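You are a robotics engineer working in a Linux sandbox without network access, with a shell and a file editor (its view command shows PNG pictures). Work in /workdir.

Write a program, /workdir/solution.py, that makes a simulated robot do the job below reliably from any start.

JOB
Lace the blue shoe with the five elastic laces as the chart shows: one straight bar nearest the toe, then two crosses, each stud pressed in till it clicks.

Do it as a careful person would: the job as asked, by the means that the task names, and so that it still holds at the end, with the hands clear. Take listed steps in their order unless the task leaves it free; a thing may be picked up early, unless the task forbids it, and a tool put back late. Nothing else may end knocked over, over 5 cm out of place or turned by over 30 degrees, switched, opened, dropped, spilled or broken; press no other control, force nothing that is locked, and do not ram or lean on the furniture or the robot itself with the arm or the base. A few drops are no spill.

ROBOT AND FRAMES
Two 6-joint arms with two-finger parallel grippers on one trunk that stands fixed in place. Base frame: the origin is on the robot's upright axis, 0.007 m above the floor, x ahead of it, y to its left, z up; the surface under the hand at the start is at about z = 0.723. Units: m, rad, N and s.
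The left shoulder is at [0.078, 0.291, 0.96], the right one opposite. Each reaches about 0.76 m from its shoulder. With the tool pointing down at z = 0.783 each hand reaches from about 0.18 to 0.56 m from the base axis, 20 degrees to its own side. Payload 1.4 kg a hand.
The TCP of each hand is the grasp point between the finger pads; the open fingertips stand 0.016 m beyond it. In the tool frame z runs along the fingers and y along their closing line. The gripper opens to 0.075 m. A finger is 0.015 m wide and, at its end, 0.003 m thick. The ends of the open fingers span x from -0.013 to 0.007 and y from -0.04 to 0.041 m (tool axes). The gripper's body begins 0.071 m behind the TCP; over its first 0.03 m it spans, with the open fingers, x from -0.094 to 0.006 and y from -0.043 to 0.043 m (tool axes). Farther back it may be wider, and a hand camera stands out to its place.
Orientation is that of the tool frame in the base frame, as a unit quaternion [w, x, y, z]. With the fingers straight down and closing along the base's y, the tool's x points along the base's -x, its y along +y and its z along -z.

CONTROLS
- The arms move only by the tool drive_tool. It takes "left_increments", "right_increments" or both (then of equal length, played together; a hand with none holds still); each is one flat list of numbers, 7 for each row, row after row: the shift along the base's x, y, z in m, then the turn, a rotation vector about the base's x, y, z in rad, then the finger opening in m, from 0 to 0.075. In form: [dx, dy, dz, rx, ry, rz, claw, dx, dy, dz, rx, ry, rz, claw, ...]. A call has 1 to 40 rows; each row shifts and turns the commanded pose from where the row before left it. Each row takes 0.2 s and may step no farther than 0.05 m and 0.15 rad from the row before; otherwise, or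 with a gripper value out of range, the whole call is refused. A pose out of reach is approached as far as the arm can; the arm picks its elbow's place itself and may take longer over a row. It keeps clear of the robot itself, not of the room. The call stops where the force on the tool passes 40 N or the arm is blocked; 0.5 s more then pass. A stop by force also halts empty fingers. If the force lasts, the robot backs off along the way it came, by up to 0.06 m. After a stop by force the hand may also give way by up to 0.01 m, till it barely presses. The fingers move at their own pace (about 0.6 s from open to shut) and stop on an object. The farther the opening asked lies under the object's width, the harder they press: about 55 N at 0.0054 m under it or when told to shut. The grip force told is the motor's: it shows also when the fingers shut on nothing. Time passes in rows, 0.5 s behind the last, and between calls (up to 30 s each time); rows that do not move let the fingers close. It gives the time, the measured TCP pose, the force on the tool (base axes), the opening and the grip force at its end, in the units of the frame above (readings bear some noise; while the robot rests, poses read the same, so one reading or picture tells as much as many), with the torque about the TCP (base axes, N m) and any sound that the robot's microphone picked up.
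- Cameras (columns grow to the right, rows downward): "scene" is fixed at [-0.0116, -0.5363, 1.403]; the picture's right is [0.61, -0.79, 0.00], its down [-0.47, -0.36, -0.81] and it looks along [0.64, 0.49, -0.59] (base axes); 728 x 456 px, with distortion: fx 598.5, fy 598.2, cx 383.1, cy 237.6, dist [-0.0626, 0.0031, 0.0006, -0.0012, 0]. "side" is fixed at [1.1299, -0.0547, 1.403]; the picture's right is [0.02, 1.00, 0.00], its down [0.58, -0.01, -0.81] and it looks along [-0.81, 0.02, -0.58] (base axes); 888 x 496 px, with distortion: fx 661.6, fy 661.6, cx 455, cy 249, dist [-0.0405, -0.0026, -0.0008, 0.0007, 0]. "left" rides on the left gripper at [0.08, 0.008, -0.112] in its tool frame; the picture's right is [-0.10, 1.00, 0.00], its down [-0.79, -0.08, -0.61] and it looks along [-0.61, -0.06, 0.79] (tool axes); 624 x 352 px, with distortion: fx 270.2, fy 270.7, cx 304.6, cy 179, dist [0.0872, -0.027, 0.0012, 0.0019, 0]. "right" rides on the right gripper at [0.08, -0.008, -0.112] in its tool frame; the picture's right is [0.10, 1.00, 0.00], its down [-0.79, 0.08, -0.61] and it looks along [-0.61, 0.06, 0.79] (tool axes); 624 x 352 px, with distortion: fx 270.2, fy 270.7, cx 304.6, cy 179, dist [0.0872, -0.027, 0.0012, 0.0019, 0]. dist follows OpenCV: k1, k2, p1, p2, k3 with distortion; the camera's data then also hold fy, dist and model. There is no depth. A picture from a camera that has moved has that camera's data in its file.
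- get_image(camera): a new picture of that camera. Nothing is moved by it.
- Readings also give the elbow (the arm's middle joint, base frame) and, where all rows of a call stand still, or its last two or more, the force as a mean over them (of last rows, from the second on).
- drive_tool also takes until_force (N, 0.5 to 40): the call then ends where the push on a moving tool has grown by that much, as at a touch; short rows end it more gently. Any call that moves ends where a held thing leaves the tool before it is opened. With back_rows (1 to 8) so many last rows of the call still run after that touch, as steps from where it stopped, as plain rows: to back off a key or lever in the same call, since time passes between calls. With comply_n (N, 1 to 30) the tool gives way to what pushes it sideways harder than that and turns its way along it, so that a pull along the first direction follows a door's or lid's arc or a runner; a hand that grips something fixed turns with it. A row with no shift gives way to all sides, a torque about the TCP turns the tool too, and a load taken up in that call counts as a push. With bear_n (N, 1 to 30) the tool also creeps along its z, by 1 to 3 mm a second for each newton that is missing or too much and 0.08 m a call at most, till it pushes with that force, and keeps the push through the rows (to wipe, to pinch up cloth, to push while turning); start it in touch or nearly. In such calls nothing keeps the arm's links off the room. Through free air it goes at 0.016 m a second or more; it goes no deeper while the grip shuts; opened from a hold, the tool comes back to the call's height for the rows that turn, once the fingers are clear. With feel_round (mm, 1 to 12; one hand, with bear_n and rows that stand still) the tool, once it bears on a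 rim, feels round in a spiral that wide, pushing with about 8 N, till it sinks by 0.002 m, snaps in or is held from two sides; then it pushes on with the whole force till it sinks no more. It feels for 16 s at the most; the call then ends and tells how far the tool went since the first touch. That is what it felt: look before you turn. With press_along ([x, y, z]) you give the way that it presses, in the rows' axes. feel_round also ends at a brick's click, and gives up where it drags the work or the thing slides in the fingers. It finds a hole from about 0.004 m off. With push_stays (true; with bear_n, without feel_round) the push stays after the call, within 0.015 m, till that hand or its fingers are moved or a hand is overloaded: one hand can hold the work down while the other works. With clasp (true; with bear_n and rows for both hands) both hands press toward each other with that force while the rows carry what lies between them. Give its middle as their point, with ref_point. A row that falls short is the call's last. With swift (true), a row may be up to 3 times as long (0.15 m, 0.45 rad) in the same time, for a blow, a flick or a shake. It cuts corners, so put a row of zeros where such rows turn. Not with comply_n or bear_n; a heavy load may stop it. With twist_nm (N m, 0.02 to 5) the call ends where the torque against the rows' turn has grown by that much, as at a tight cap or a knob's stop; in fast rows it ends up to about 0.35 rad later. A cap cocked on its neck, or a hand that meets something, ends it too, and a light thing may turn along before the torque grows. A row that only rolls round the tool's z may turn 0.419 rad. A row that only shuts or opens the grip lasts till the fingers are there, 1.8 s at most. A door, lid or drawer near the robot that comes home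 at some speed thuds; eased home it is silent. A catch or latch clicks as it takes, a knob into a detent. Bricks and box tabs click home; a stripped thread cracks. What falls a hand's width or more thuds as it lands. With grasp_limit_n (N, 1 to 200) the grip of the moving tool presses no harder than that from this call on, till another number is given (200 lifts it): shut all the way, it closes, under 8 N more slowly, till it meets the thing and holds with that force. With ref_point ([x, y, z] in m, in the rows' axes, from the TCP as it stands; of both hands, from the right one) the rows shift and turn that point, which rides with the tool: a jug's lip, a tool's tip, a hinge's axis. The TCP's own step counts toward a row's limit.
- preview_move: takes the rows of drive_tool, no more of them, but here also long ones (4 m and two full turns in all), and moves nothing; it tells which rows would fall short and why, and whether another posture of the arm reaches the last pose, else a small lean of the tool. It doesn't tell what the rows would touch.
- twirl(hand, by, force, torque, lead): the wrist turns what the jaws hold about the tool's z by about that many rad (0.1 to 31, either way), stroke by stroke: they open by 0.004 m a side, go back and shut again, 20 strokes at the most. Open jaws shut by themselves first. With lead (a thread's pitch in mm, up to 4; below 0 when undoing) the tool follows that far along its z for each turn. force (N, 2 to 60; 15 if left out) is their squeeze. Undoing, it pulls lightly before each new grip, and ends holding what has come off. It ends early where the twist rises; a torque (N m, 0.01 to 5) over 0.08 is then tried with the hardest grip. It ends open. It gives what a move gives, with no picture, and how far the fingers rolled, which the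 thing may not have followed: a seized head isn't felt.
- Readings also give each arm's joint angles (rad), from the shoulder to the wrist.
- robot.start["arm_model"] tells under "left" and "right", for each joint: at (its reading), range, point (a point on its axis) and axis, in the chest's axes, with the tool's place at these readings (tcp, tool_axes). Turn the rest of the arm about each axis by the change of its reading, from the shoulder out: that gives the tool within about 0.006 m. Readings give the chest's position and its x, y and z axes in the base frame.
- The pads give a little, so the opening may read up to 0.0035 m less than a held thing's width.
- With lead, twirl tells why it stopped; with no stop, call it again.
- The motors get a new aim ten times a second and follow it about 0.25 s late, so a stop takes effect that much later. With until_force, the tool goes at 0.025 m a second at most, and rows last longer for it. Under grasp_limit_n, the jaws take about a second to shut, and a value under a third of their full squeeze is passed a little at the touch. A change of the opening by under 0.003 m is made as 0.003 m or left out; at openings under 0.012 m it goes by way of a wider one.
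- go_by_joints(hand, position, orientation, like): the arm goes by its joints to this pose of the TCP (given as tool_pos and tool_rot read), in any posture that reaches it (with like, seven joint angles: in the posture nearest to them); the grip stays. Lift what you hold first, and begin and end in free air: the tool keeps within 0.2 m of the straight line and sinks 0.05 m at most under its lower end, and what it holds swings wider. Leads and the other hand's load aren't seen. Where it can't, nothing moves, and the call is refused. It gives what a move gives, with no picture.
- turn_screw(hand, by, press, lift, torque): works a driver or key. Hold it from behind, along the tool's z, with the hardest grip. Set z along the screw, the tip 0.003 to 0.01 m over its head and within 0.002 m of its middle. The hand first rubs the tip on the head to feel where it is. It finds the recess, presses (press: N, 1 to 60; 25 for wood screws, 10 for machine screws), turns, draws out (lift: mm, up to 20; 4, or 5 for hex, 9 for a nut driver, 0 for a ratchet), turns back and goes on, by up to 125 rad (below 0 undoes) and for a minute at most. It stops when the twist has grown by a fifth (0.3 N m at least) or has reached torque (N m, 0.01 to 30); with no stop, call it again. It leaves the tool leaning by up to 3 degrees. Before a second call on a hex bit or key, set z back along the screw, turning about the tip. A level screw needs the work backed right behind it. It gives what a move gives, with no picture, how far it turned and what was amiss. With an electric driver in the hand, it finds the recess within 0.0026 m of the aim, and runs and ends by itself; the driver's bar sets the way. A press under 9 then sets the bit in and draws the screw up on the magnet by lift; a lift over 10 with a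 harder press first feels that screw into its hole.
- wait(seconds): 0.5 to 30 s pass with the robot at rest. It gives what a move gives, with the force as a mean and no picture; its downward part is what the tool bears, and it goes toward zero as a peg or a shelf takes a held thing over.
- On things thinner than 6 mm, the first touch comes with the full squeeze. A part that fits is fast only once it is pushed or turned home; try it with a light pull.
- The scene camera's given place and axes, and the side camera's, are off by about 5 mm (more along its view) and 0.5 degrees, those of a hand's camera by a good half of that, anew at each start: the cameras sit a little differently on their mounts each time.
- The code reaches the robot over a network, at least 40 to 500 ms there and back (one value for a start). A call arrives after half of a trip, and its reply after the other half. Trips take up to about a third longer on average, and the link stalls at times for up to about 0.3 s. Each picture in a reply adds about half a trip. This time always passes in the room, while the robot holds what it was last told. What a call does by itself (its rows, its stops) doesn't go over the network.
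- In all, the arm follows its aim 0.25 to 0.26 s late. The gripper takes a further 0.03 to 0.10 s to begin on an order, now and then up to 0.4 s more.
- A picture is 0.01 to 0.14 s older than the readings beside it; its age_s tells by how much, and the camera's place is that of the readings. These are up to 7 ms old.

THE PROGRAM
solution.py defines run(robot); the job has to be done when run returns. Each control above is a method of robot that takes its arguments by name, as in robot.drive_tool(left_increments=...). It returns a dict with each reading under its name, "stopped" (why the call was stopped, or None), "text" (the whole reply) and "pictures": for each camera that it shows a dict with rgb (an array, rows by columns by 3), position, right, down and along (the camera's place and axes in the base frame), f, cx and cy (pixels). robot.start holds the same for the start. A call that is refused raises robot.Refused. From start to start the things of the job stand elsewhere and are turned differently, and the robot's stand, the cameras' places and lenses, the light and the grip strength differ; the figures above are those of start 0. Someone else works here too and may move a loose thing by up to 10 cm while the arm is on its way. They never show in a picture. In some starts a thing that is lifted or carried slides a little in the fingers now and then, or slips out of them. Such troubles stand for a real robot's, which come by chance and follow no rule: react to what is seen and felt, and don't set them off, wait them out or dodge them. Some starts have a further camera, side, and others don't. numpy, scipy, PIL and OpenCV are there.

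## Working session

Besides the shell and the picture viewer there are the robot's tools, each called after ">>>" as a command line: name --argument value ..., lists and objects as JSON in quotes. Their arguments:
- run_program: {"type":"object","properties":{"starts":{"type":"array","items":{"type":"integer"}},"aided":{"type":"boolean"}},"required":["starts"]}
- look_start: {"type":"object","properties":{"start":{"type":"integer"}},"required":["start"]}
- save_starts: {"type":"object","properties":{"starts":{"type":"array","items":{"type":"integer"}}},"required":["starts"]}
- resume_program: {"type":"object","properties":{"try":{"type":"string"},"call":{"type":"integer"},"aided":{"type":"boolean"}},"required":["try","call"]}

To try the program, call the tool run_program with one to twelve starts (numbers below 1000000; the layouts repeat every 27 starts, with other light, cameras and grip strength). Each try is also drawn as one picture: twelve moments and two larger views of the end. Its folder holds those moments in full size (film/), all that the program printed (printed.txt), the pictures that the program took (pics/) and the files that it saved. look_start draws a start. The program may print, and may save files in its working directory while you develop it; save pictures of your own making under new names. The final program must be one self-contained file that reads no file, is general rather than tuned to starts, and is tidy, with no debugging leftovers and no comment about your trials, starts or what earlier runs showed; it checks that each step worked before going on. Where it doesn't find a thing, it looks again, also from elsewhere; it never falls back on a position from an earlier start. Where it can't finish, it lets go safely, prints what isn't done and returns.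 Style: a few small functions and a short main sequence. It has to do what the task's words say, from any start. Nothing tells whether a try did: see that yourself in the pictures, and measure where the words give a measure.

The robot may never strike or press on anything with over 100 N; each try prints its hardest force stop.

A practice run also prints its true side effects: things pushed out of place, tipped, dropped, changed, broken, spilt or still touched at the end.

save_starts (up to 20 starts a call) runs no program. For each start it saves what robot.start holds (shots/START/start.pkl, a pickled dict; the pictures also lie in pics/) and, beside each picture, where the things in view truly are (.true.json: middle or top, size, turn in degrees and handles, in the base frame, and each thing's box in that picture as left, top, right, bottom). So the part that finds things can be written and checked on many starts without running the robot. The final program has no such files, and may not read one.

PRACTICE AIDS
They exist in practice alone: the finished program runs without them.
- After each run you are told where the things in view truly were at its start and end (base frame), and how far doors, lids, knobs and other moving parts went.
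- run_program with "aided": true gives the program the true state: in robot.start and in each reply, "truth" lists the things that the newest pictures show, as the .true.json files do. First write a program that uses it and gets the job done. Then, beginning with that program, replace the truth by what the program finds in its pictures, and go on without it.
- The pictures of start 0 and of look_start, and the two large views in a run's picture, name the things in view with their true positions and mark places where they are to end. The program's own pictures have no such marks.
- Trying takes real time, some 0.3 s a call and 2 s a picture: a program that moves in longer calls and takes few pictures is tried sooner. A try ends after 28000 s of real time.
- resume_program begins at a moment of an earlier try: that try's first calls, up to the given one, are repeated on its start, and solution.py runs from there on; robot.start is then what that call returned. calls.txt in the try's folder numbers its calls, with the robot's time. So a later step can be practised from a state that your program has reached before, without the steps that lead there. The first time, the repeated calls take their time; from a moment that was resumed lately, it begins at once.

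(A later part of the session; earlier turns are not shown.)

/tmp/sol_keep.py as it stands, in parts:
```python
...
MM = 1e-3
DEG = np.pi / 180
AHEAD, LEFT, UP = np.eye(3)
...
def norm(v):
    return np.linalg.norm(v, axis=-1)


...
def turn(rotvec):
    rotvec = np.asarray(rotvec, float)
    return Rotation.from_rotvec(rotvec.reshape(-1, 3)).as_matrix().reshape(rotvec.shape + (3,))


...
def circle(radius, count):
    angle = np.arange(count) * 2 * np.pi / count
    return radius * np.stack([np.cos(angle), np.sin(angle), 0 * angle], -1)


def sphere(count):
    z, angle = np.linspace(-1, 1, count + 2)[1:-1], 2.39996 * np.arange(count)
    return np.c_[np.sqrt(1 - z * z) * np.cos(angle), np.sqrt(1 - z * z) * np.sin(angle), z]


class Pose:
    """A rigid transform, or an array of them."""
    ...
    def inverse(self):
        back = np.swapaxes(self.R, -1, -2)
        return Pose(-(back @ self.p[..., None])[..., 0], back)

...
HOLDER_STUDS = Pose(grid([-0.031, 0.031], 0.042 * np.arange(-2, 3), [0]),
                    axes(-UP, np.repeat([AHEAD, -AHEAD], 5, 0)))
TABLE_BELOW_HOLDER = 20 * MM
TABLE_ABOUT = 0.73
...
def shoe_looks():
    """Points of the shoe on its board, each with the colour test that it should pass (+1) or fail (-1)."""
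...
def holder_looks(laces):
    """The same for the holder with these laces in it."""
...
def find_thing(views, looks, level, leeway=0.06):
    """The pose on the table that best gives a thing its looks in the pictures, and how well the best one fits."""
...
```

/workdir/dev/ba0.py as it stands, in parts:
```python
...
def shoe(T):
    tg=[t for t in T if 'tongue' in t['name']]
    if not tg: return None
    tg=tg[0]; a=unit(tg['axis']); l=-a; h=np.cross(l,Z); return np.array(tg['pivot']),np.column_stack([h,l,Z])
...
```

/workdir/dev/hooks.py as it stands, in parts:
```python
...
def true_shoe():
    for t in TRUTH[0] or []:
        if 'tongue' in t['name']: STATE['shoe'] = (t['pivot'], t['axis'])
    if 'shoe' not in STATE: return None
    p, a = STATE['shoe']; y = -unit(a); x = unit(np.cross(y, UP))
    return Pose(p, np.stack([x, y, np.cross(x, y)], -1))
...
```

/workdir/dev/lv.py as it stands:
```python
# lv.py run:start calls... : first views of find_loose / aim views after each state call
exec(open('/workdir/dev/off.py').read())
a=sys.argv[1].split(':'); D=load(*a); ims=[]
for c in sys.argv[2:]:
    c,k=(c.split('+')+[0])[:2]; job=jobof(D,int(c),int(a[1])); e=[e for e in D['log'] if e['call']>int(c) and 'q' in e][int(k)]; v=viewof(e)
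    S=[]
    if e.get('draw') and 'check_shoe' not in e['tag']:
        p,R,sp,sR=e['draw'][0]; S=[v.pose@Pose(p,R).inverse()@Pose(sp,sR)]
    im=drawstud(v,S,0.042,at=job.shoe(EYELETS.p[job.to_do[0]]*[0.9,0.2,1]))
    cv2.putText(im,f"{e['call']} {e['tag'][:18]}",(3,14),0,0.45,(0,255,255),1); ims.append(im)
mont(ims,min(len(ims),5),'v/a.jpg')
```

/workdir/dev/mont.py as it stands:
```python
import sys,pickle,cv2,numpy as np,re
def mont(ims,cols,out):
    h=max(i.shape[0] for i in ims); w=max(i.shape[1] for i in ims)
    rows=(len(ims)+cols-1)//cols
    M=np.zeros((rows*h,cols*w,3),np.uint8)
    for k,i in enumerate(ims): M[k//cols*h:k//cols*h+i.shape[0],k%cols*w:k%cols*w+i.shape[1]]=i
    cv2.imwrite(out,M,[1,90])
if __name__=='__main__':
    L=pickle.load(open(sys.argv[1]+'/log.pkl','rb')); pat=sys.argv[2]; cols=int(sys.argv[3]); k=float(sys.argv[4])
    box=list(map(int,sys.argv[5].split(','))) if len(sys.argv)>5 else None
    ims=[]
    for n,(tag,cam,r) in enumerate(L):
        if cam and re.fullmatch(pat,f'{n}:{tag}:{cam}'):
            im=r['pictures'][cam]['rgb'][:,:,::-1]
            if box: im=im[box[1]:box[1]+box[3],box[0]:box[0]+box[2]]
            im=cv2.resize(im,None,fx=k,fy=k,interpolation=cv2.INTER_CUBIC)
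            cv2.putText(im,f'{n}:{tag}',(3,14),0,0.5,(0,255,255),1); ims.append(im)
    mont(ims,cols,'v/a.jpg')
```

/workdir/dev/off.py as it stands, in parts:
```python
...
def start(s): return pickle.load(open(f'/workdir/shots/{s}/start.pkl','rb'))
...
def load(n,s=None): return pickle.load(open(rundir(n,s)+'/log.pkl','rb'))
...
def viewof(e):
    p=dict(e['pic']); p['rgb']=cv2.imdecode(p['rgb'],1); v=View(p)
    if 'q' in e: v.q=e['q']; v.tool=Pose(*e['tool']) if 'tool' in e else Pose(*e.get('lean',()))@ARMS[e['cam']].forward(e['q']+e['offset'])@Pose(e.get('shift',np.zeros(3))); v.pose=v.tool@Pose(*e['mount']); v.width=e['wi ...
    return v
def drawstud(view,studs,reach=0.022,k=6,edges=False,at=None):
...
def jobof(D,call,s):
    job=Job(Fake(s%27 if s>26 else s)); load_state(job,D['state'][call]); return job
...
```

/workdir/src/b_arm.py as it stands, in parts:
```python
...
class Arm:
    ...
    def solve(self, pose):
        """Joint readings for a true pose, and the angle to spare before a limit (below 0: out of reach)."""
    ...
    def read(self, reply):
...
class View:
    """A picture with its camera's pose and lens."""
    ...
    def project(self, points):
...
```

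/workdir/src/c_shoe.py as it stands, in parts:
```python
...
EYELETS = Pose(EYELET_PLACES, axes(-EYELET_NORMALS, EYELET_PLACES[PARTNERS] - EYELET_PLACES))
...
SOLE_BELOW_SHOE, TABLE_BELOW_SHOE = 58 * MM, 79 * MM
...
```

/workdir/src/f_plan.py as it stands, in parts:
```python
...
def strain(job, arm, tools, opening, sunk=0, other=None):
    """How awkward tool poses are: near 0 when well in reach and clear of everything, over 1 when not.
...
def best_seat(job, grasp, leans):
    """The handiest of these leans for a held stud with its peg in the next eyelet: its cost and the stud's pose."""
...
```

```bash
cd /workdir && ls runs/047_start64/pics | head -5; grep -n '^holder\|STATE\|stopped\|force' runs/047_start59/out.txt | cut -c1-170 | sed -n '17,50p'; cat > /tmp/a.py <<'E'
exec(open('/workdir/dev/off.py').read())
D=load(47,59); cs=sorted(c for c in D['state'] if c!='shoe'); c=[c for c in cs if len(D['state'][c]['seated'])==8][0]
job=jobof(D,c,59); ims=[]
for e in [e for e in D['log'] if e['call']>c and 'q' in e][:3]:
    v=viewof(e); ims.append(drawstud(v,[job.holder@HOLDER_STUDS[k] for k in (job.stock[0],job.stock[0]+5)],0.12,at=job.holder.p))
im=cv2.imread(glob.glob('/workdir/runs/047_start64/pics/000_scene.png')[0]); ims.append(cv2.resize(im[56:,200:600],(300,300)))
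mont(ims,4,'v/a.jpg')
E
python /tmp/a.py
```

```text
000_left.json
000_left.png
000_right.json
000_right.png
000_scene.json
594:==== STATE 277 seated [5, 0, 7, 1]
633:==== STATE 296 seated [5, 0, 7, 1]
670:==== STATE 309 seated [5, 0, 7, 1, 6]
711:==== STATE 327 seated [5, 0, 7, 1, 6]
744:==== STATE 338 seated [5, 0, 7, 1, 6]
787:==== STATE 357 seated [5, 0, 7, 1, 6]
828:==== STATE 370 seated [5, 0, 7, 1, 6, 2]
832:holder [562.51 140.95 755.02] [0, 1, 6] [0, 1]
860:==== STATE 388 seated [5, 0, 7, 1, 6, 2]
904:==== STATE 410 seated [5, 0, 7, 1, 6, 2]
963:==== STATE 432 seated [5, 0, 7, 1, 6, 2, 9]
1028:==== STATE 462 seated [5, 0, 7, 1, 6, 2, 9]
1071:  [479] r t=1144.5 lag [ 87 122  42 -24  99   3] F [-0.1, 0.2, -1.0] w 0.01 56.8 stopped in row 9 (right hand): the force on the tool passed its limit at 40 N (the r
1093:==== STATE 485 seated [5, 0, 7, 1, 6, 2, 9]
1134:==== STATE 503 seated [5, 0, 7, 1, 6, 2, 9]
1186:==== STATE 520 seated [5, 0, 7, 1, 6, 2, 9, 3]
1190:holder [562.74 141.35 755.02] [0] [0]
1194:holder [559.88 140.87 755.02] [0] [0]
1198:holder [555.1  140.26 755.03] [0] [0]
1202:holder [555.86 140.57 755.02] [0] [0]
1212:==== STATE 544 seated [5, 0, 7, 1, 6, 2, 9, 3]
1216:holder [556.99 141.19 755.03] [0] [0]
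1220:holder [557.9  140.24 755.02] [0] [0]
1224:holder [555.86 141.01 755.02] [0] [0]
1228:holder [555.98 140.16 755.02] [0] [0]
1238:==== STATE 568 seated [5, 0, 7, 1, 6, 2, 9, 3]
1242:holder [556.83 141.23 755.02] [0] [0]
1246:holder [557.24 140.44 755.02] [0] [0]
1250:holder [561.04 141.39 755.02] [0] [0]
1254:holder [560.09 140.51 755.02] [0] [0]
1264:==== STATE 592 seated [5, 0, 7, 1, 6, 2, 9, 3]
1268:holder [554.71 139.77 755.02] [0] [0]
1272:holder [556.3  140.02 755.02] [0] [0]
1276:holder [560.97 141.36 755.02] [0] [0]
```

View /workdir/v/a.jpg

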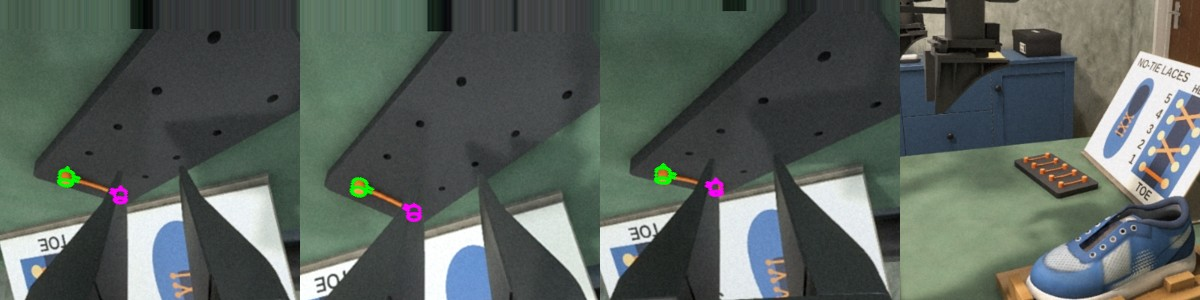

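>>> save_starts --starts '[64,100,101,102,103,104,105,106,107,108,109,110,111,112,113,114,115,116,117,118]'

```text
shots/64: start.pkl, pics/000_scene.true.json, pics/000_right.true.json, pics/000_left.true.json, pics/000_side.true.json
shots/100: start.pkl, pics/000_scene.true.json, pics/000_right.true.json, pics/000_left.true.json, pics/000_side.true.json
shots/101: start.pkl, pics/000_scene.true.json, pics/000_right.true.json, pics/000_left.true.json, pics/000_side.true.json
shots/102: start.pkl, pics/000_scene.true.json, pics/000_right.true.json, pics/000_left.true.json, pics/000_side.true.json
shots/103: start.pkl, pics/000_scene.true.json, pics/000_right.true.json, pics/000_left.true.json, pics/000_side.true.json
shots/104: start.pkl, pics/000_scene.true.json, pics/000_right.true.json, pics/000_left.true.json, pics/000_side.true.json
shots/105: start.pkl, pics/000_scene.true.json, pics/000_right.true.json, pics/000_left.true.json, pics/000_side.true.json
shots/106: start.pkl, pics/000_scene.true.json, pics/000_right.true.json, pics/000_left.true.json, pics/000_side.true.json
shots/107: start.pkl, pics/000_scene.true.json, pics/000_right.true.json, pics/000_left.true.json, pics/000_side.true.json
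shots/108: start.pkl, pics/000_scene.true.json, pics/000_right.true.json, pics/000_left.true.json, pics/000_side.true.json
shots/109: start.pkl, pics/000_scene.true.json, pics/000_right.true.json, pics/000_left.true.json, pics/000_side.true.json
shots/110: start.pkl, pics/000_scene.true.json, pics/000_right.true.json, pics/000_left.true.json, pics/000_side.true.json
shots/111: start.pkl, pics/000_scene.true.json, pics/000_right.true.json, pics/000_left.true.json, pics/000_side.true.json
shots/112: start.pkl, pics/000_scene.true.json, pics/000_right.true.json, pics/000_left.true.json, pics/000_side.true.json
shots/113: start.pkl, pics/000_scene.true.json, pics/000_right.true.json, pics/000_left.true.json, pics/000_side.true.json
shots/114: start.pkl, pics/000_scene.true.json, pics/000_right.true.json, pics/000_left.true.json, pics/000_side.true.json
shots/115: start.pkl, pics/000_scene.true.json, pics/000_right.true.json, pics/000_left.true.json, pics/000_side.true.json
shots/116: start.pkl, pics/000_scene.true.json, pics/000_right.true.json, pics/000_left.true.json, pics/000_side.true.json
shots/117: start.pkl, pics/000_scene.true.json, pics/000_right.true.json, pics/000_left.true.json, pics/000_side.true.json
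shots/118: start.pkl, pics/000_scene.true.json, pics/000_right.true.json, pics/000_left.true.json, pics/000_side.true.json
```

```bash
cd /workdir && cat > /tmp/a.py <<'E'
exec(open('/workdir/dev/off.py').read())
P=start(64)['pictures']; views=[View(p) for p in P.values()]
sh,m=find_thing(views, shoe_looks(), TABLE_ABOUT + TABLE_BELOW_SHOE); print(list(P),sh.p,sh.x,m)
for k,v in zip(P,views):
    s,m=find_thing([v], shoe_looks(), TABLE_ABOUT + TABLE_BELOW_SHOE); print(k,s.p,s.x,m)
ims=[]
for v in views:
    im=v.rgb.astype(np.uint8)[:,:,::-1].copy()
    for (pts,_,w),c in zip(shoe_looks(),[(255,255,0),(0,255,255),(0,0,255),(0,0,255)]):
        for p in v.project(sh(pts)): cv2.circle(im,tuple(p.clip(-99,2000).astype(int).tolist()),2,c,-1)
    ims.append(cv2.resize(im,(400,240)))
mont(ims,2,'v/a.jpg')
E
python /tmp/a.py; ls shots | wc -l
```

```text
['scene', 'right', 'left', 'side'] [0.6  0.26 0.82] [ 0.29 -0.96  0.  ] 1.0187767
scene [0.44 0.23 0.82] [ 0.99 -0.11  0.  ] 1.0834044
right [ 0.46 -0.32  0.8 ] [ 1.   -0.03  0.  ] 0.8730334
left [ 0.74 -0.1   0.81] [ 0.77 -0.64  0.  ] 0.53553665
side [0.6  0.25 0.8 ] [ 0.24 -0.97  0.  ] 1.0927616
47
```

View /workdir/v/a.jpg

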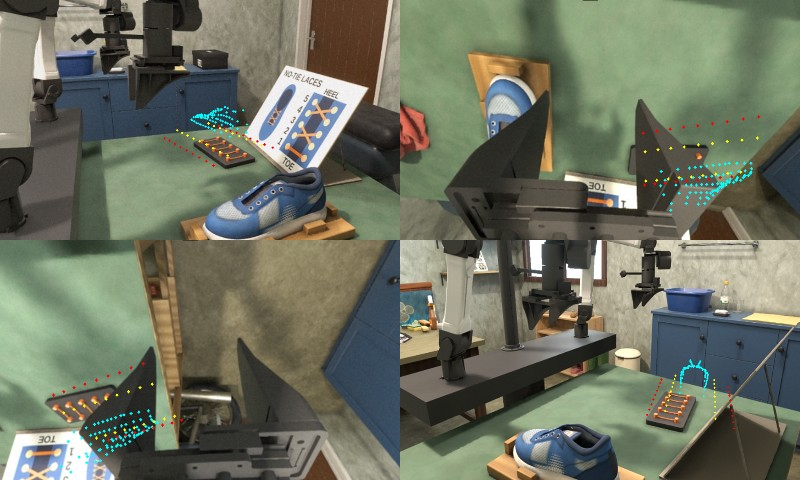

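```bash
cd /workdir && cat > dev/fw.py <<'E'
exec(open('/workdir/dev/off.py').read())
for s in map(int,sys.argv[1:]):
    P=start(s)['pictures']; views=[View(p) for k,p in P.items() if k!='side']
    sh,m=find_thing(views, shoe_looks(), TABLE_ABOUT + TABLE_BELOW_SHOE)
    ho,m2=find_thing(views, holder_looks(list(range(5))), TABLE_ABOUT + TABLE_BELOW_HOLDER)
    T=sum([json.load(open(f))['things'] for f in glob.glob(f'/workdir/shots/{s}/pics/*.true.json')],[])
    TRUTH[0]=T; STATE.pop('shoe',None); ts=true_shoe(); th=[t['centre'] for t in T if t['name']=='lace holder']
    print(s,s%27,'shoe',sh.p,'%.2f'%m,'err',None if ts is None else round(norm(ts.p-sh.p)*1e3),'holder %.2f'%m2,round(norm(th[0]-ho.p)*1e3) if th else None,flush=True)
E
(OMP_NUM_THREADS=1 python dev/fw.py $(seq 100 109) > /tmp/fw1.txt & OMP_NUM_THREADS=1 python dev/fw.py 64 $(seq 110 118) > /tmp/fw2.txt; wait); cat /tmp/fw1.txt /tmp/fw2.txt
```

```text
100 19 shoe [ 0.44 -0.36  0.8 ] 1.14 err 14 holder 1.25 None
101 20 shoe [ 0.4  -0.36  0.8 ] 1.21 err 10 holder 1.42 None
102 21 shoe [ 0.48 -0.34  0.8 ] 1.44 err 15 holder 1.64 None
103 22 shoe [ 0.43 -0.32  0.81] 1.54 err 7 holder 1.63 None
104 23 shoe [ 0.46 -0.35  0.82] 1.53 err 10 holder 1.63 None
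105 24 shoe [ 0.49 -0.26  0.8 ] 1.68 err 21 holder 1.65 None
106 25 shoe [ 0.47 -0.33  0.8 ] 1.29 err 10 holder 1.27 None
107 26 shoe [ 0.39 -0.39  0.82] 1.11 err 7 holder 1.22 None
108 0 shoe [ 0.44 -0.3   0.82] 1.06 err 15 holder 1.48 None
109 1 shoe [ 0.44 -0.32  0.78] 1.23 err 22 holder 1.64 None
64 10 shoe [0.44 0.23 0.82] 1.08 err 557 holder 1.42 None
110 2 shoe [ 0.43 -0.17  0.81] 1.58 err 14 holder 1.35 None
111 3 shoe [ 0.41 -0.36  0.8 ] 1.64 err 8 holder 1.64 None
112 4 shoe [ 0.36 -0.44  0.8 ] 1.28 err 20 holder 1.41 None
113 5 shoe [ 0.5  -0.31  0.79] 1.21 err None holder 1.67 18
114 6 shoe [ 0.51 -0.32  0.79] 1.05 err None holder 1.48 16
115 7 shoe [ 0.4  -0.43  0.79] 1.57 err 19 holder 1.61 None
116 8 shoe [ 0.47 -0.33  0.79] 1.09 err 16 holder 1.62 None
117 9 shoe [ 0.44 -0.38  0.79] 1.45 err 20 holder 1.52 None
118 10 shoe [ 0.46 -0.32  0.79] 1.55 err 12 holder 1.66 None
```

```bash
cd /workdir && f=runs/047_start56/out.txt; n=$(grep -n '!!!!' $f | head -1 | cut -d: -f1); sed -n "$((n-24)),$((n))p" $f | cut -c1-150
```

```text
   best for the left hand to get there 0.001
  [53] l t=169.2 lag [ 12 -36  11 -15 -18 -16] F [7.8, -1.2, -3.1] w 0.02 0.1  
  [54] l t=171.6 lag [ 14  27 -21 -15  18  15] F [-7.1, 3.4, 2.7] w 0.02 0.1  
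settle [ 2.61  0.07 -0.12] [-1.93 -0.26  5.48  0.05 -3.05 -5.62]
refind [-3.75  2.23  0.33] 0.869
  [56] l t=174.2 lag [ 13  29 -19 -16  17  20] F [-7.5, 2.3, 2.3] w 0.02 0.0  
settle [ 0.1   0.55 -0.67] [-0.55 -2.25  1.84  0.45  0.9  -5.63]
refind [-0.   -0.5  -0.06] 0.801
  [58] l t=176.5 lag [ 14  34 -20 -18  10  16] F [-7.5, 2.3, 3.2] w 0.02 0.0  
settle [-2.    0.4  -2.04] [-0.96 -6.95  1.4   1.95 -1.31  0.15]
  [59] l t=178.4 lag [  8  35 -19 -17  15   8] F [-6.2, 1.8, 3.8] w 0.02 0.1  
settle [-2.18  1.54 -1.58] [-1.82 -5.28  0.22 -0.77  1.99  0.04]
  [60] l t=180.2 lag [ 14  39 -10  -7 -18   8] F [-4.6, 2.3, 6.1] w 0.02 0.0  
settle [-2.28  0.3  -1.23] [ 0.2  -4.87  0.87 -2.24  0.53  0.08]
  [61] l t=182.0 lag [  8  43 -10  15  -9   8] F [-8.0, 2.7, 6.4] w 0.02 0.1  
settle [-1.93  1.03 -1.18] [-1.37 -4.53  1.71 -3.74  0.38  0.15]
  [62] l t=183.9 lag [ 14  45 -14   9 -11   8] F [-8.6, 4.1, 5.2] w 0.02 0.0  
settle [-2.25  0.67 -1.04] [ 0.19 -2.64 -5.16  5.37  2.51  0.12]
  [63] l t=185.7 lag [  8  44  19 -15 -16   8] F [0.7, -0.5, 7.7] w 0.02 0.0  
settle [-2.98  0.94 -0.09] [-1.05 -0.08 -5.64 -1.92 -1.69  0.15]
  [64] l t=187.5 lag [13 23 24 16 17  6] F [4.2, 0.3, 6.6] w 0.02 0.1  
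settle [-4.02  0.62 -0.39] [ 0.25 -1.73 -5.2  -3.69 -0.08  2.11]
  [65] l t=189.3 lag [  7  44  26  20   9 -17] F [2.7, 0.7, 8.3] w 0.02 0.0  
settle [-3.02  0.56  0.09] [-0.07 -0.22 -3.89 -5.06 -0.97  0.46]
!!!! TROUBLE something is in the way of the left hand settle<close_on<take_from_holder<advance<lace
```

```bash
cd /workdir && for s in 50 52 63; do f=runs/047_start$s/out.txt; n=$(grep -n 'STATE.*8\]' $f | head -1 | cut -d: -f1); echo "== $s"; sed -n "$n,\$p" $f | grep -E 'STATE|^loose|^grasp|take hold|^held|^aim|lay the|TROUBLE' | sed 's/ seated.*//; s/  */ /g' | cut -c1-130; done; python dev/lv.py 47:50 $(grep 'STATE.*8\]' runs/047_start50/out.txt | head -1 | awk '{print $3, $3"+1", $3"+2", $3"+3", $3"+6"}')
```

```text
== 50
==== STATE 547
loose [ 69.7 -31.89 35.9 ] [-0.99 0.17 -0.01] [0.15 0.9 0.41] 1.028
 best to take hold of the stud 1.825
grasp [ 1.96 0. 13.31] [ 0.94 0. -0.34] [0.17 0.87 0.47] reach 0.396 -0.0 [-0. -0. -1.]
held [ 1.58 0. 13.66] [ 0.94 -0. -0.34] 0.437 moved 0.0
==== STATE 567
 best to lay the stud down 0.803
!!!! TROUBLE the stud cannot be brought to its eyelet in this grip insert<seat
==== STATE 573
loose [ 72.17 -32.15 36.87] [-0.97 0.19 -0.13] [0.11 0.88 0.46] 1.038
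 best to take hold of the stud 1.857
grasp [ 1.96 0. 13.31] [ 0.94 0. -0.34] [0.17 0.87 0.47] reach 0.504 -0.0 [ 0. -0. -1.]
held [ 1.8 0. 13.48] [ 0.94 -0. -0.34] 0.422 moved 0.0
==== STATE 591
 best to lay the stud down 0.809
!!!! TROUBLE the stud cannot be brought to its eyelet in this grip insert<seat
==== STATE 597
loose [ 72.39 -33.07 36.06] [-0.98 0.12 -0.13] [0.08 0.96 0.28] 1.01
 best to take hold of the stud 2.022
grasp [ 1.44 0. 14.59] [ 0.77 0. -0.64] [0.45 0.71 0.54] reach 0.924 -0.0 [ 0. -0. -1.]
held [ 3.03 0. 14.64] [ 0.76 0. -0.65] 0.327 moved -0.4
==== STATE 619
 best to lay the stud down 0.876
!!!! TROUBLE the stud cannot be brought to its eyelet in this grip insert<seat
==== STATE 625
loose [ 70.91 -32.31 35.08] [-0.97 0.24 0.1 ] [0.25 0.84 0.47] 0.973
 best to take hold of the stud 1.895
grasp [ 1.96 0. 13.31] [ 0.94 0. -0.34] [0.17 0.87 0.47] reach 0.604 0.0 [ 0. 0. -1.]
held [ 4.54 0. 13.43] [ 0.94 0. -0.35] 0.419 moved 0.4
==== STATE 649
 best to lay the stud down 0.735
!!!! TROUBLE the stud cannot be brought to its eyelet in this grip insert<seat
==== STATE 655
loose [ 69.65 -33.43 37.04] [-0.65 0.33 -0.69] [0.08 0.93 0.37] 1.022
 best to take hold of the stud 1.53
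grasp [ 1.58 0. 15.05] [0.82 0. 0.57] [-0.15 0.97 0.21] reach 0.411 -0.0 [ 0. -0. -1.]
held [ 2.26 0. 15.1 ] [0.82 0. 0.57] 0.531 moved 1.2
==== STATE 678
held [ 1.92 0. 14.89] [0.82 0. 0.57] 0.433 moved -0.4
aim 4 [] [0. 0. 0.] cost 3.358 home False turn [31.26 -8.38 29.21] 
==== STATE 687
loose [ 74.12 -26.69 49.06] [-0.14 0.28 -0.95] [0.17 0.95 0.25] 1.048
 best to take hold of the stud 0.474
grasp [ 0.96 0. 15.84] [0.34 0. 0.94] [-0.24 0.97 0.09] reach 0.353 -0.0 [ 0. 0. -1.]
held [ 0.75 -0. 15.45] [ 0.34 -0. 0.94] 0.44 moved 0.4
==== STATE 710
held [ 0.91 -0. 15.56] [ 0.34 -0. 0.94] 0.337 moved 0.2
aim 4 [4] [ 0.39 -0.6 -0.08] cost 0.75 home True turn [ 5.86 -1.57 29.97] 
== 52
==== STATE 557
loose [ 69.73 -32.09 36. ] [-0.99 0.12 -0.03] [0.09 0.83 0.55] 0.877
 best to take hold of the stud 1.894
grasp [ 1.96 0. 13.31] [ 0.94 0. -0.34] [0.09 0.97 0.24] reach 0.58 -0.0 [-0. -0. -1.]
held [ 2.31 -0. 13.95] [ 0.94 0. -0.34] 0.428 moved 0.6
==== STATE 580
 best to lay the stud down 0.691
!!!! TROUBLE the stud cannot be brought to its eyelet in this grip insert<seat
==== STATE 586
loose [ 68.59 -33.46 37.88] [-0.65 0.31 -0.7 ] [0.07 0.93 0.35] 0.886
 best to take hold of the stud 1.111
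grasp [ 1.71 0. 14.72] [0.87 0. 0.5 ] [-0.13 0.97 0.22] reach 0.462 0.0 [ 0. -0. -1.]
held [ 0.34 0. 14.23] [ 0.86 -0. 0.5 ] 0.453 moved -1.0
==== STATE 605
held [ 0.34 0. 14.23] [ 0.86 -0. 0.5 ] 0.506 moved 0.0
aim 4 [] [0. 0. 0.] cost 2.553 home False turn [31.26 -8.38 29.21] 
==== STATE 614
loose [ 75.71 -28.32 50.58] [-0.29 0.32 -0.9 ] [0.01 0.94 0.34] 0.887
 best to take hold of the stud 0.721
grasp [ 1.11 0. 15.83] [0.57 0. 0.82] [ 0. 1. -0.] reach 0.536 2.0 [ 0. 0. -1.]
held [ 0.49 0. 15.53] [ 0.57 -0. 0.82] 0.469 moved -0.2
==== STATE 637
held [ 0.83 0. 15.74] [ 0.57 -0. 0.82] 0.446 moved 0.4
aim 4 [] [0. 0. 0.] cost 1.249 home True turn [ 5.86 -1.57 29.97] 
==== STATE 651
loose [ 70.75 -28.22 45.22] [ 0.14 0.66 -0.74] [-0.03 0.75 0.66] 0.892
 best to take hold of the stud 0.134
grasp [ 0.95 0. 15.79] [0.26 0. 0.97] [ 0.48 0.87 -0.13] reach 0.061 -0.0 [ 0. -0. -1.]
held [ 0.27 0. 15.34] [ 0.26 -0. 0.97] 0.375 moved -0.6
==== STATE 676
held [ 0.27 0. 15.34] [ 0.26 -0. 0.97] 0.376 moved 0.0
aim 4 [] [0. 0. 0.] cost 0.242 home True turn [6. 0. 0.] stuck
== 63
==== STATE 496
loose [ 68.97 -31.45 36.46] [-0.99 0.16 0.07] [0.17 0.89 0.43] 0.927
 best to take hold of the stud 1.726
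grasp [ 2.2 0. 13. ] [1. 0. 0.] [-0. 0.87 0.5 ] reach 0.617 -0.0 [ 0.64 0. -0.77]
held [ 2.88 -0. 12.95] [1. 0. 0.] 0.424 moved 1.0
==== STATE 517
held [ 3.22 -0. 13.16] [1. 0. 0.] 0.425 moved 0.4
aim 4 [] [0. 0. 0.] cost 3.805 home False turn [ 54.89 -22.73 41.01] 
==== STATE 527
loose [ 72.79 -32.04 41.7 ] [-0.1 0.29 -0.95] [0.02 0.96 0.29] 0.969
 best to take hold of the stud 0.248
grasp [ 1.02 0. 15.75] [-0.09 0. 1. ] [ 0.86 -0.5 0.08] reach 0.239 -0.0 [ 0. 0. -1.]
held [ 1.16 0. 15.49] [-0.09 -0. 1. ] 0.379 moved 0.0
==== STATE 545
held [ 1.33 0. 15.6 ] [-0.09 -0. 1. ] 0.354 moved 0.2
aim 4 [] [0. 0. 0.] cost 0.364 home True turn [ 6. 0. -0.] 
```

View /workdir/v/a.jpg

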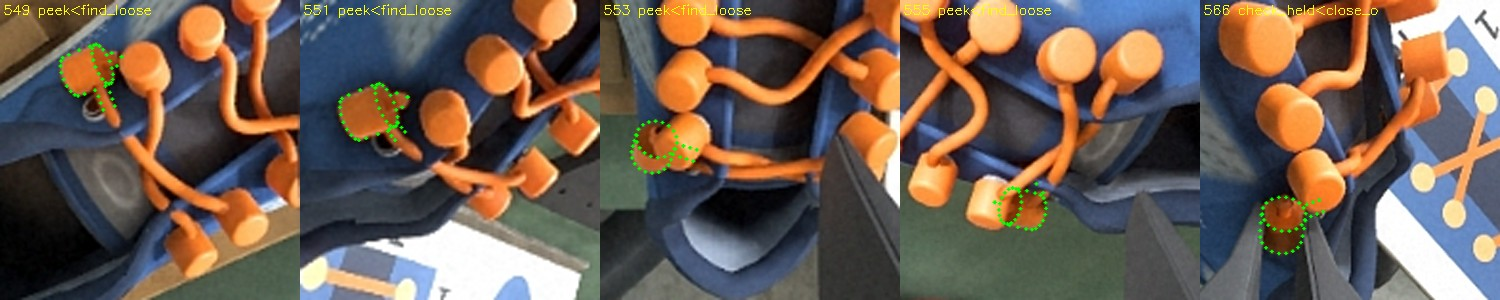

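```bash
cd /workdir && cat > /tmp/a.py <<'E'
exec(open('/workdir/dev/off.py').read())
for r,s,c in [(47,50,567),(47,50,619),(47,50,649),(47,52,580)]:
    D=load(r,s); job=jobof(D,c,s); arm=job.right; arm.width=0.01; job.left.width=0.03
    turns = np.vstack([angle * sphere(150) for angle in np.arange(0.4, 3, 0.4)])
    fine = np.vstack([angle * sphere(400) for angle in np.arange(0.2, 2.5, 0.15)])
    for name,T,off,w in [('now',turns,[-8,0,-10],0.5),('fine',fine,[-8,0,-10],0.5),('w2',fine,[-8,0,-10],2),('w2 hi',fine,[-8,0,-13],2),('w2 in',fine,[-3,0,-12],2),('w2 out',fine,[-11,0,-10],2)]:
        studs = Pose(MM * np.array(off), turn(T)); tools = job.hole @ studs @ arm.held.inverse()
        st=strain(job, arm, tools, 15 * MM); costs = st + w * (1 - studs.z @ UP)+0.5*(1 - studs.x @ AHEAD)+0.05 * norm(arm.solve(tools)[0] - arm.q)
        k=costs.argmin(); S=EYELETS[4]@studs[k]
        print(s,c,name,'strain %.2f'%st[k],'z',S.z,'x',S.x,'toolz',tools.z[k]@job.shoe.R,'q',arm.solve(tools[k])[0],round(float(arm.solve(tools[k])[1]),2))
    print('  askew',[round(float(best_seat(job,arm.held,circle(l*DEG,24))[0]),1) for l in (32,45,58,70,80)])
print(arm.low,arm.high)
E
python /tmp/a.py
```

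```text
50 567 now strain 0.08 z [-0.99  0.11 -0.12] x [0.07 0.96 0.28] toolz [ 0.49  0.63 -0.6 ] q [-0.46  0.85  1.29  0.67  0.68 -0.01] 0.28
50 567 fine strain 0.09 z [-0.8   0.55 -0.26] x [0.37 0.78 0.51] toolz [ 0.84  0.43 -0.34] q [-0.5   0.65  2.05 -0.62  0.71  0.76] 0.3
50 567 w2 strain 0.11 z [-0.63  0.74 -0.24] x [0.55 0.63 0.54] toolz [ 0.92  0.22 -0.32] q [-0.45  0.61  2.25 -0.93  0.96  1.  ] 0.47
50 567 w2 hi strain 0.07 z [-0.56  0.71 -0.42] x [0.59 0.7  0.39] toolz [ 0.94  0.07 -0.33] q [-0.38  0.53  2.33 -0.96  1.18  0.84] 0.57
50 567 w2 in strain 0.21 z [-0.56  0.71 -0.42] x [0.59 0.7  0.39] toolz [ 0.94  0.07 -0.33] q [-0.37  0.51  2.35 -0.96  1.18  0.84] 0.57
50 567 w2 out strain 0.22 z [-0.38  0.88 -0.28] x [0.69 0.47 0.55] toolz [ 0.96 -0.07 -0.28] q [-0.34  0.6   2.41 -1.19  1.34  1.14] 0.35
  askew [inf, inf, 7347.6, 3.8, 4.1]
50 619 now strain 0.09 z [-0.74  0.65 -0.17] x [0.61 0.76 0.22] toolz [ 0.96  0.02 -0.29] q [-0.37  0.58  2.38 -1.11  1.23  1.01] 0.42
50 619 fine strain 0.07 z [-0.93  0.25 -0.27] x [0.25 0.97 0.04] toolz [ 0.88  0.34 -0.32] q [-0.46  0.59  2.16 -0.76  0.82  0.58] 0.38
50 619 w2 strain 0.46 z [-0.61  0.74 -0.26] x [0.72 0.66 0.18] toolz [ 0.96 -0.17 -0.24] q [-0.27  0.58  2.46 -1.27  1.5   1.01] 0.27
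50 619 w2 hi strain 0.23 z [-0.61  0.74 -0.26] x [0.72 0.66 0.18] toolz [ 0.96 -0.17 -0.24] q [-0.28  0.58  2.46 -1.26  1.49  1.01] 0.28
50 619 w2 in strain 0.06 z [-0.82  0.52 -0.24] x [0.5  0.86 0.13] toolz [ 0.95  0.12 -0.3 ] q [-0.4   0.55  2.35 -1.02  1.1   0.84] 0.51
50 619 w2 out strain 0.21 z [-0.61  0.74 -0.26] x [0.72 0.66 0.18] toolz [ 0.96 -0.17 -0.24] q [-0.28  0.59  2.45 -1.27  1.5   1.01] 0.27
  askew [inf, inf, inf, inf, 7170.2]
50 649 now strain 0.13 z [-0.75  0.28 -0.6 ] x [0.19 0.96 0.2 ] toolz [ 0.86  0.38 -0.33] q [-0.45  0.57  2.14 -0.7   0.79  0.35] 0.36
50 649 fine strain 0.11 z [-0.76  0.29 -0.58] x [0.13 0.95 0.29] toolz [ 0.84  0.46 -0.28] q [-0.48  0.63  2.09 -0.72  0.68  0.4 ] 0.27
50 649 w2 strain 0.19 z [-0.38  0.88 -0.28] x [0.69 0.47 0.55] toolz [ 0.96 -0.07 -0.28] q [-0.33  0.58  2.42 -1.18  1.36  1.14] 0.35
50 649 w2 hi strain 0.06 z [-0.47  0.7  -0.54] x [0.74 0.64 0.19] toolz [ 0.9  -0.2  -0.39] q [-0.23  0.42  2.37 -0.86  1.59  0.75] 0.65
50 649 w2 in strain 0.04 z [-0.56  0.71 -0.42] x [0.59 0.7  0.39] toolz [ 0.94  0.06 -0.33] q [-0.37  0.51  2.35 -0.96  1.2   0.84] 0.58
50 649 w2 out strain 0.08 z [-0.38  0.88 -0.28] x [0.69 0.47 0.55] toolz [ 0.96 -0.07 -0.28] q [-0.34  0.59  2.41 -1.18  1.35  1.14] 0.36
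  askew [inf, inf, 10369.9, 3.6, 3.6]
52 580 now strain 0.11 z [-0.88  0.2  -0.44] x [-0.02  0.9   0.44] toolz [ 0.73  0.51 -0.45] q [-0.39  0.68  1.78 -0.09  0.76  0.16] 0.32
52 580 fine strain 0.11 z [-0.76  0.38 -0.53] x [0.03 0.84 0.55] toolz [ 0.86  0.43 -0.27] q [-0.4   0.7   2.03 -0.69  0.78  0.48] 0.33
52 580 w2 strain 0.34 z [-0.33  0.84 -0.42] x [0.47 0.53 0.7 ] toolz [ 0.97 -0.13 -0.21] q [-0.21  0.67  2.36 -1.2   1.53  0.97] 0.33
52 580 w2 hi strain 0.23 z [-0.33  0.84 -0.42] x [0.47 0.53 0.7 ] toolz [ 0.97 -0.13 -0.21] q [-0.22  0.66  2.37 -1.2   1.52  0.97] 0.34
52 580 w2 in strain 0.20 z [-0.52  0.69 -0.5 ] x [0.5  0.72 0.48] toolz [ 0.93 -0.06 -0.37] q [-0.21  0.51  2.28 -0.79  1.47  0.7 ] 0.64
52 580 w2 out strain 0.13 z [-0.38  0.89 -0.25] x [0.42 0.41 0.81] toolz [ 0.98 -0.03 -0.19] q [-0.28  0.73  2.32 -1.23  1.36  1.15] 0.3
  askew [inf, 4.2, 2.9, 3.2, 3.6]
[-2.58 -1.54  0.03 -1.54  0.03 -2.06] [3.02 2.06 3.05 1.54 3.11 2.06]
```

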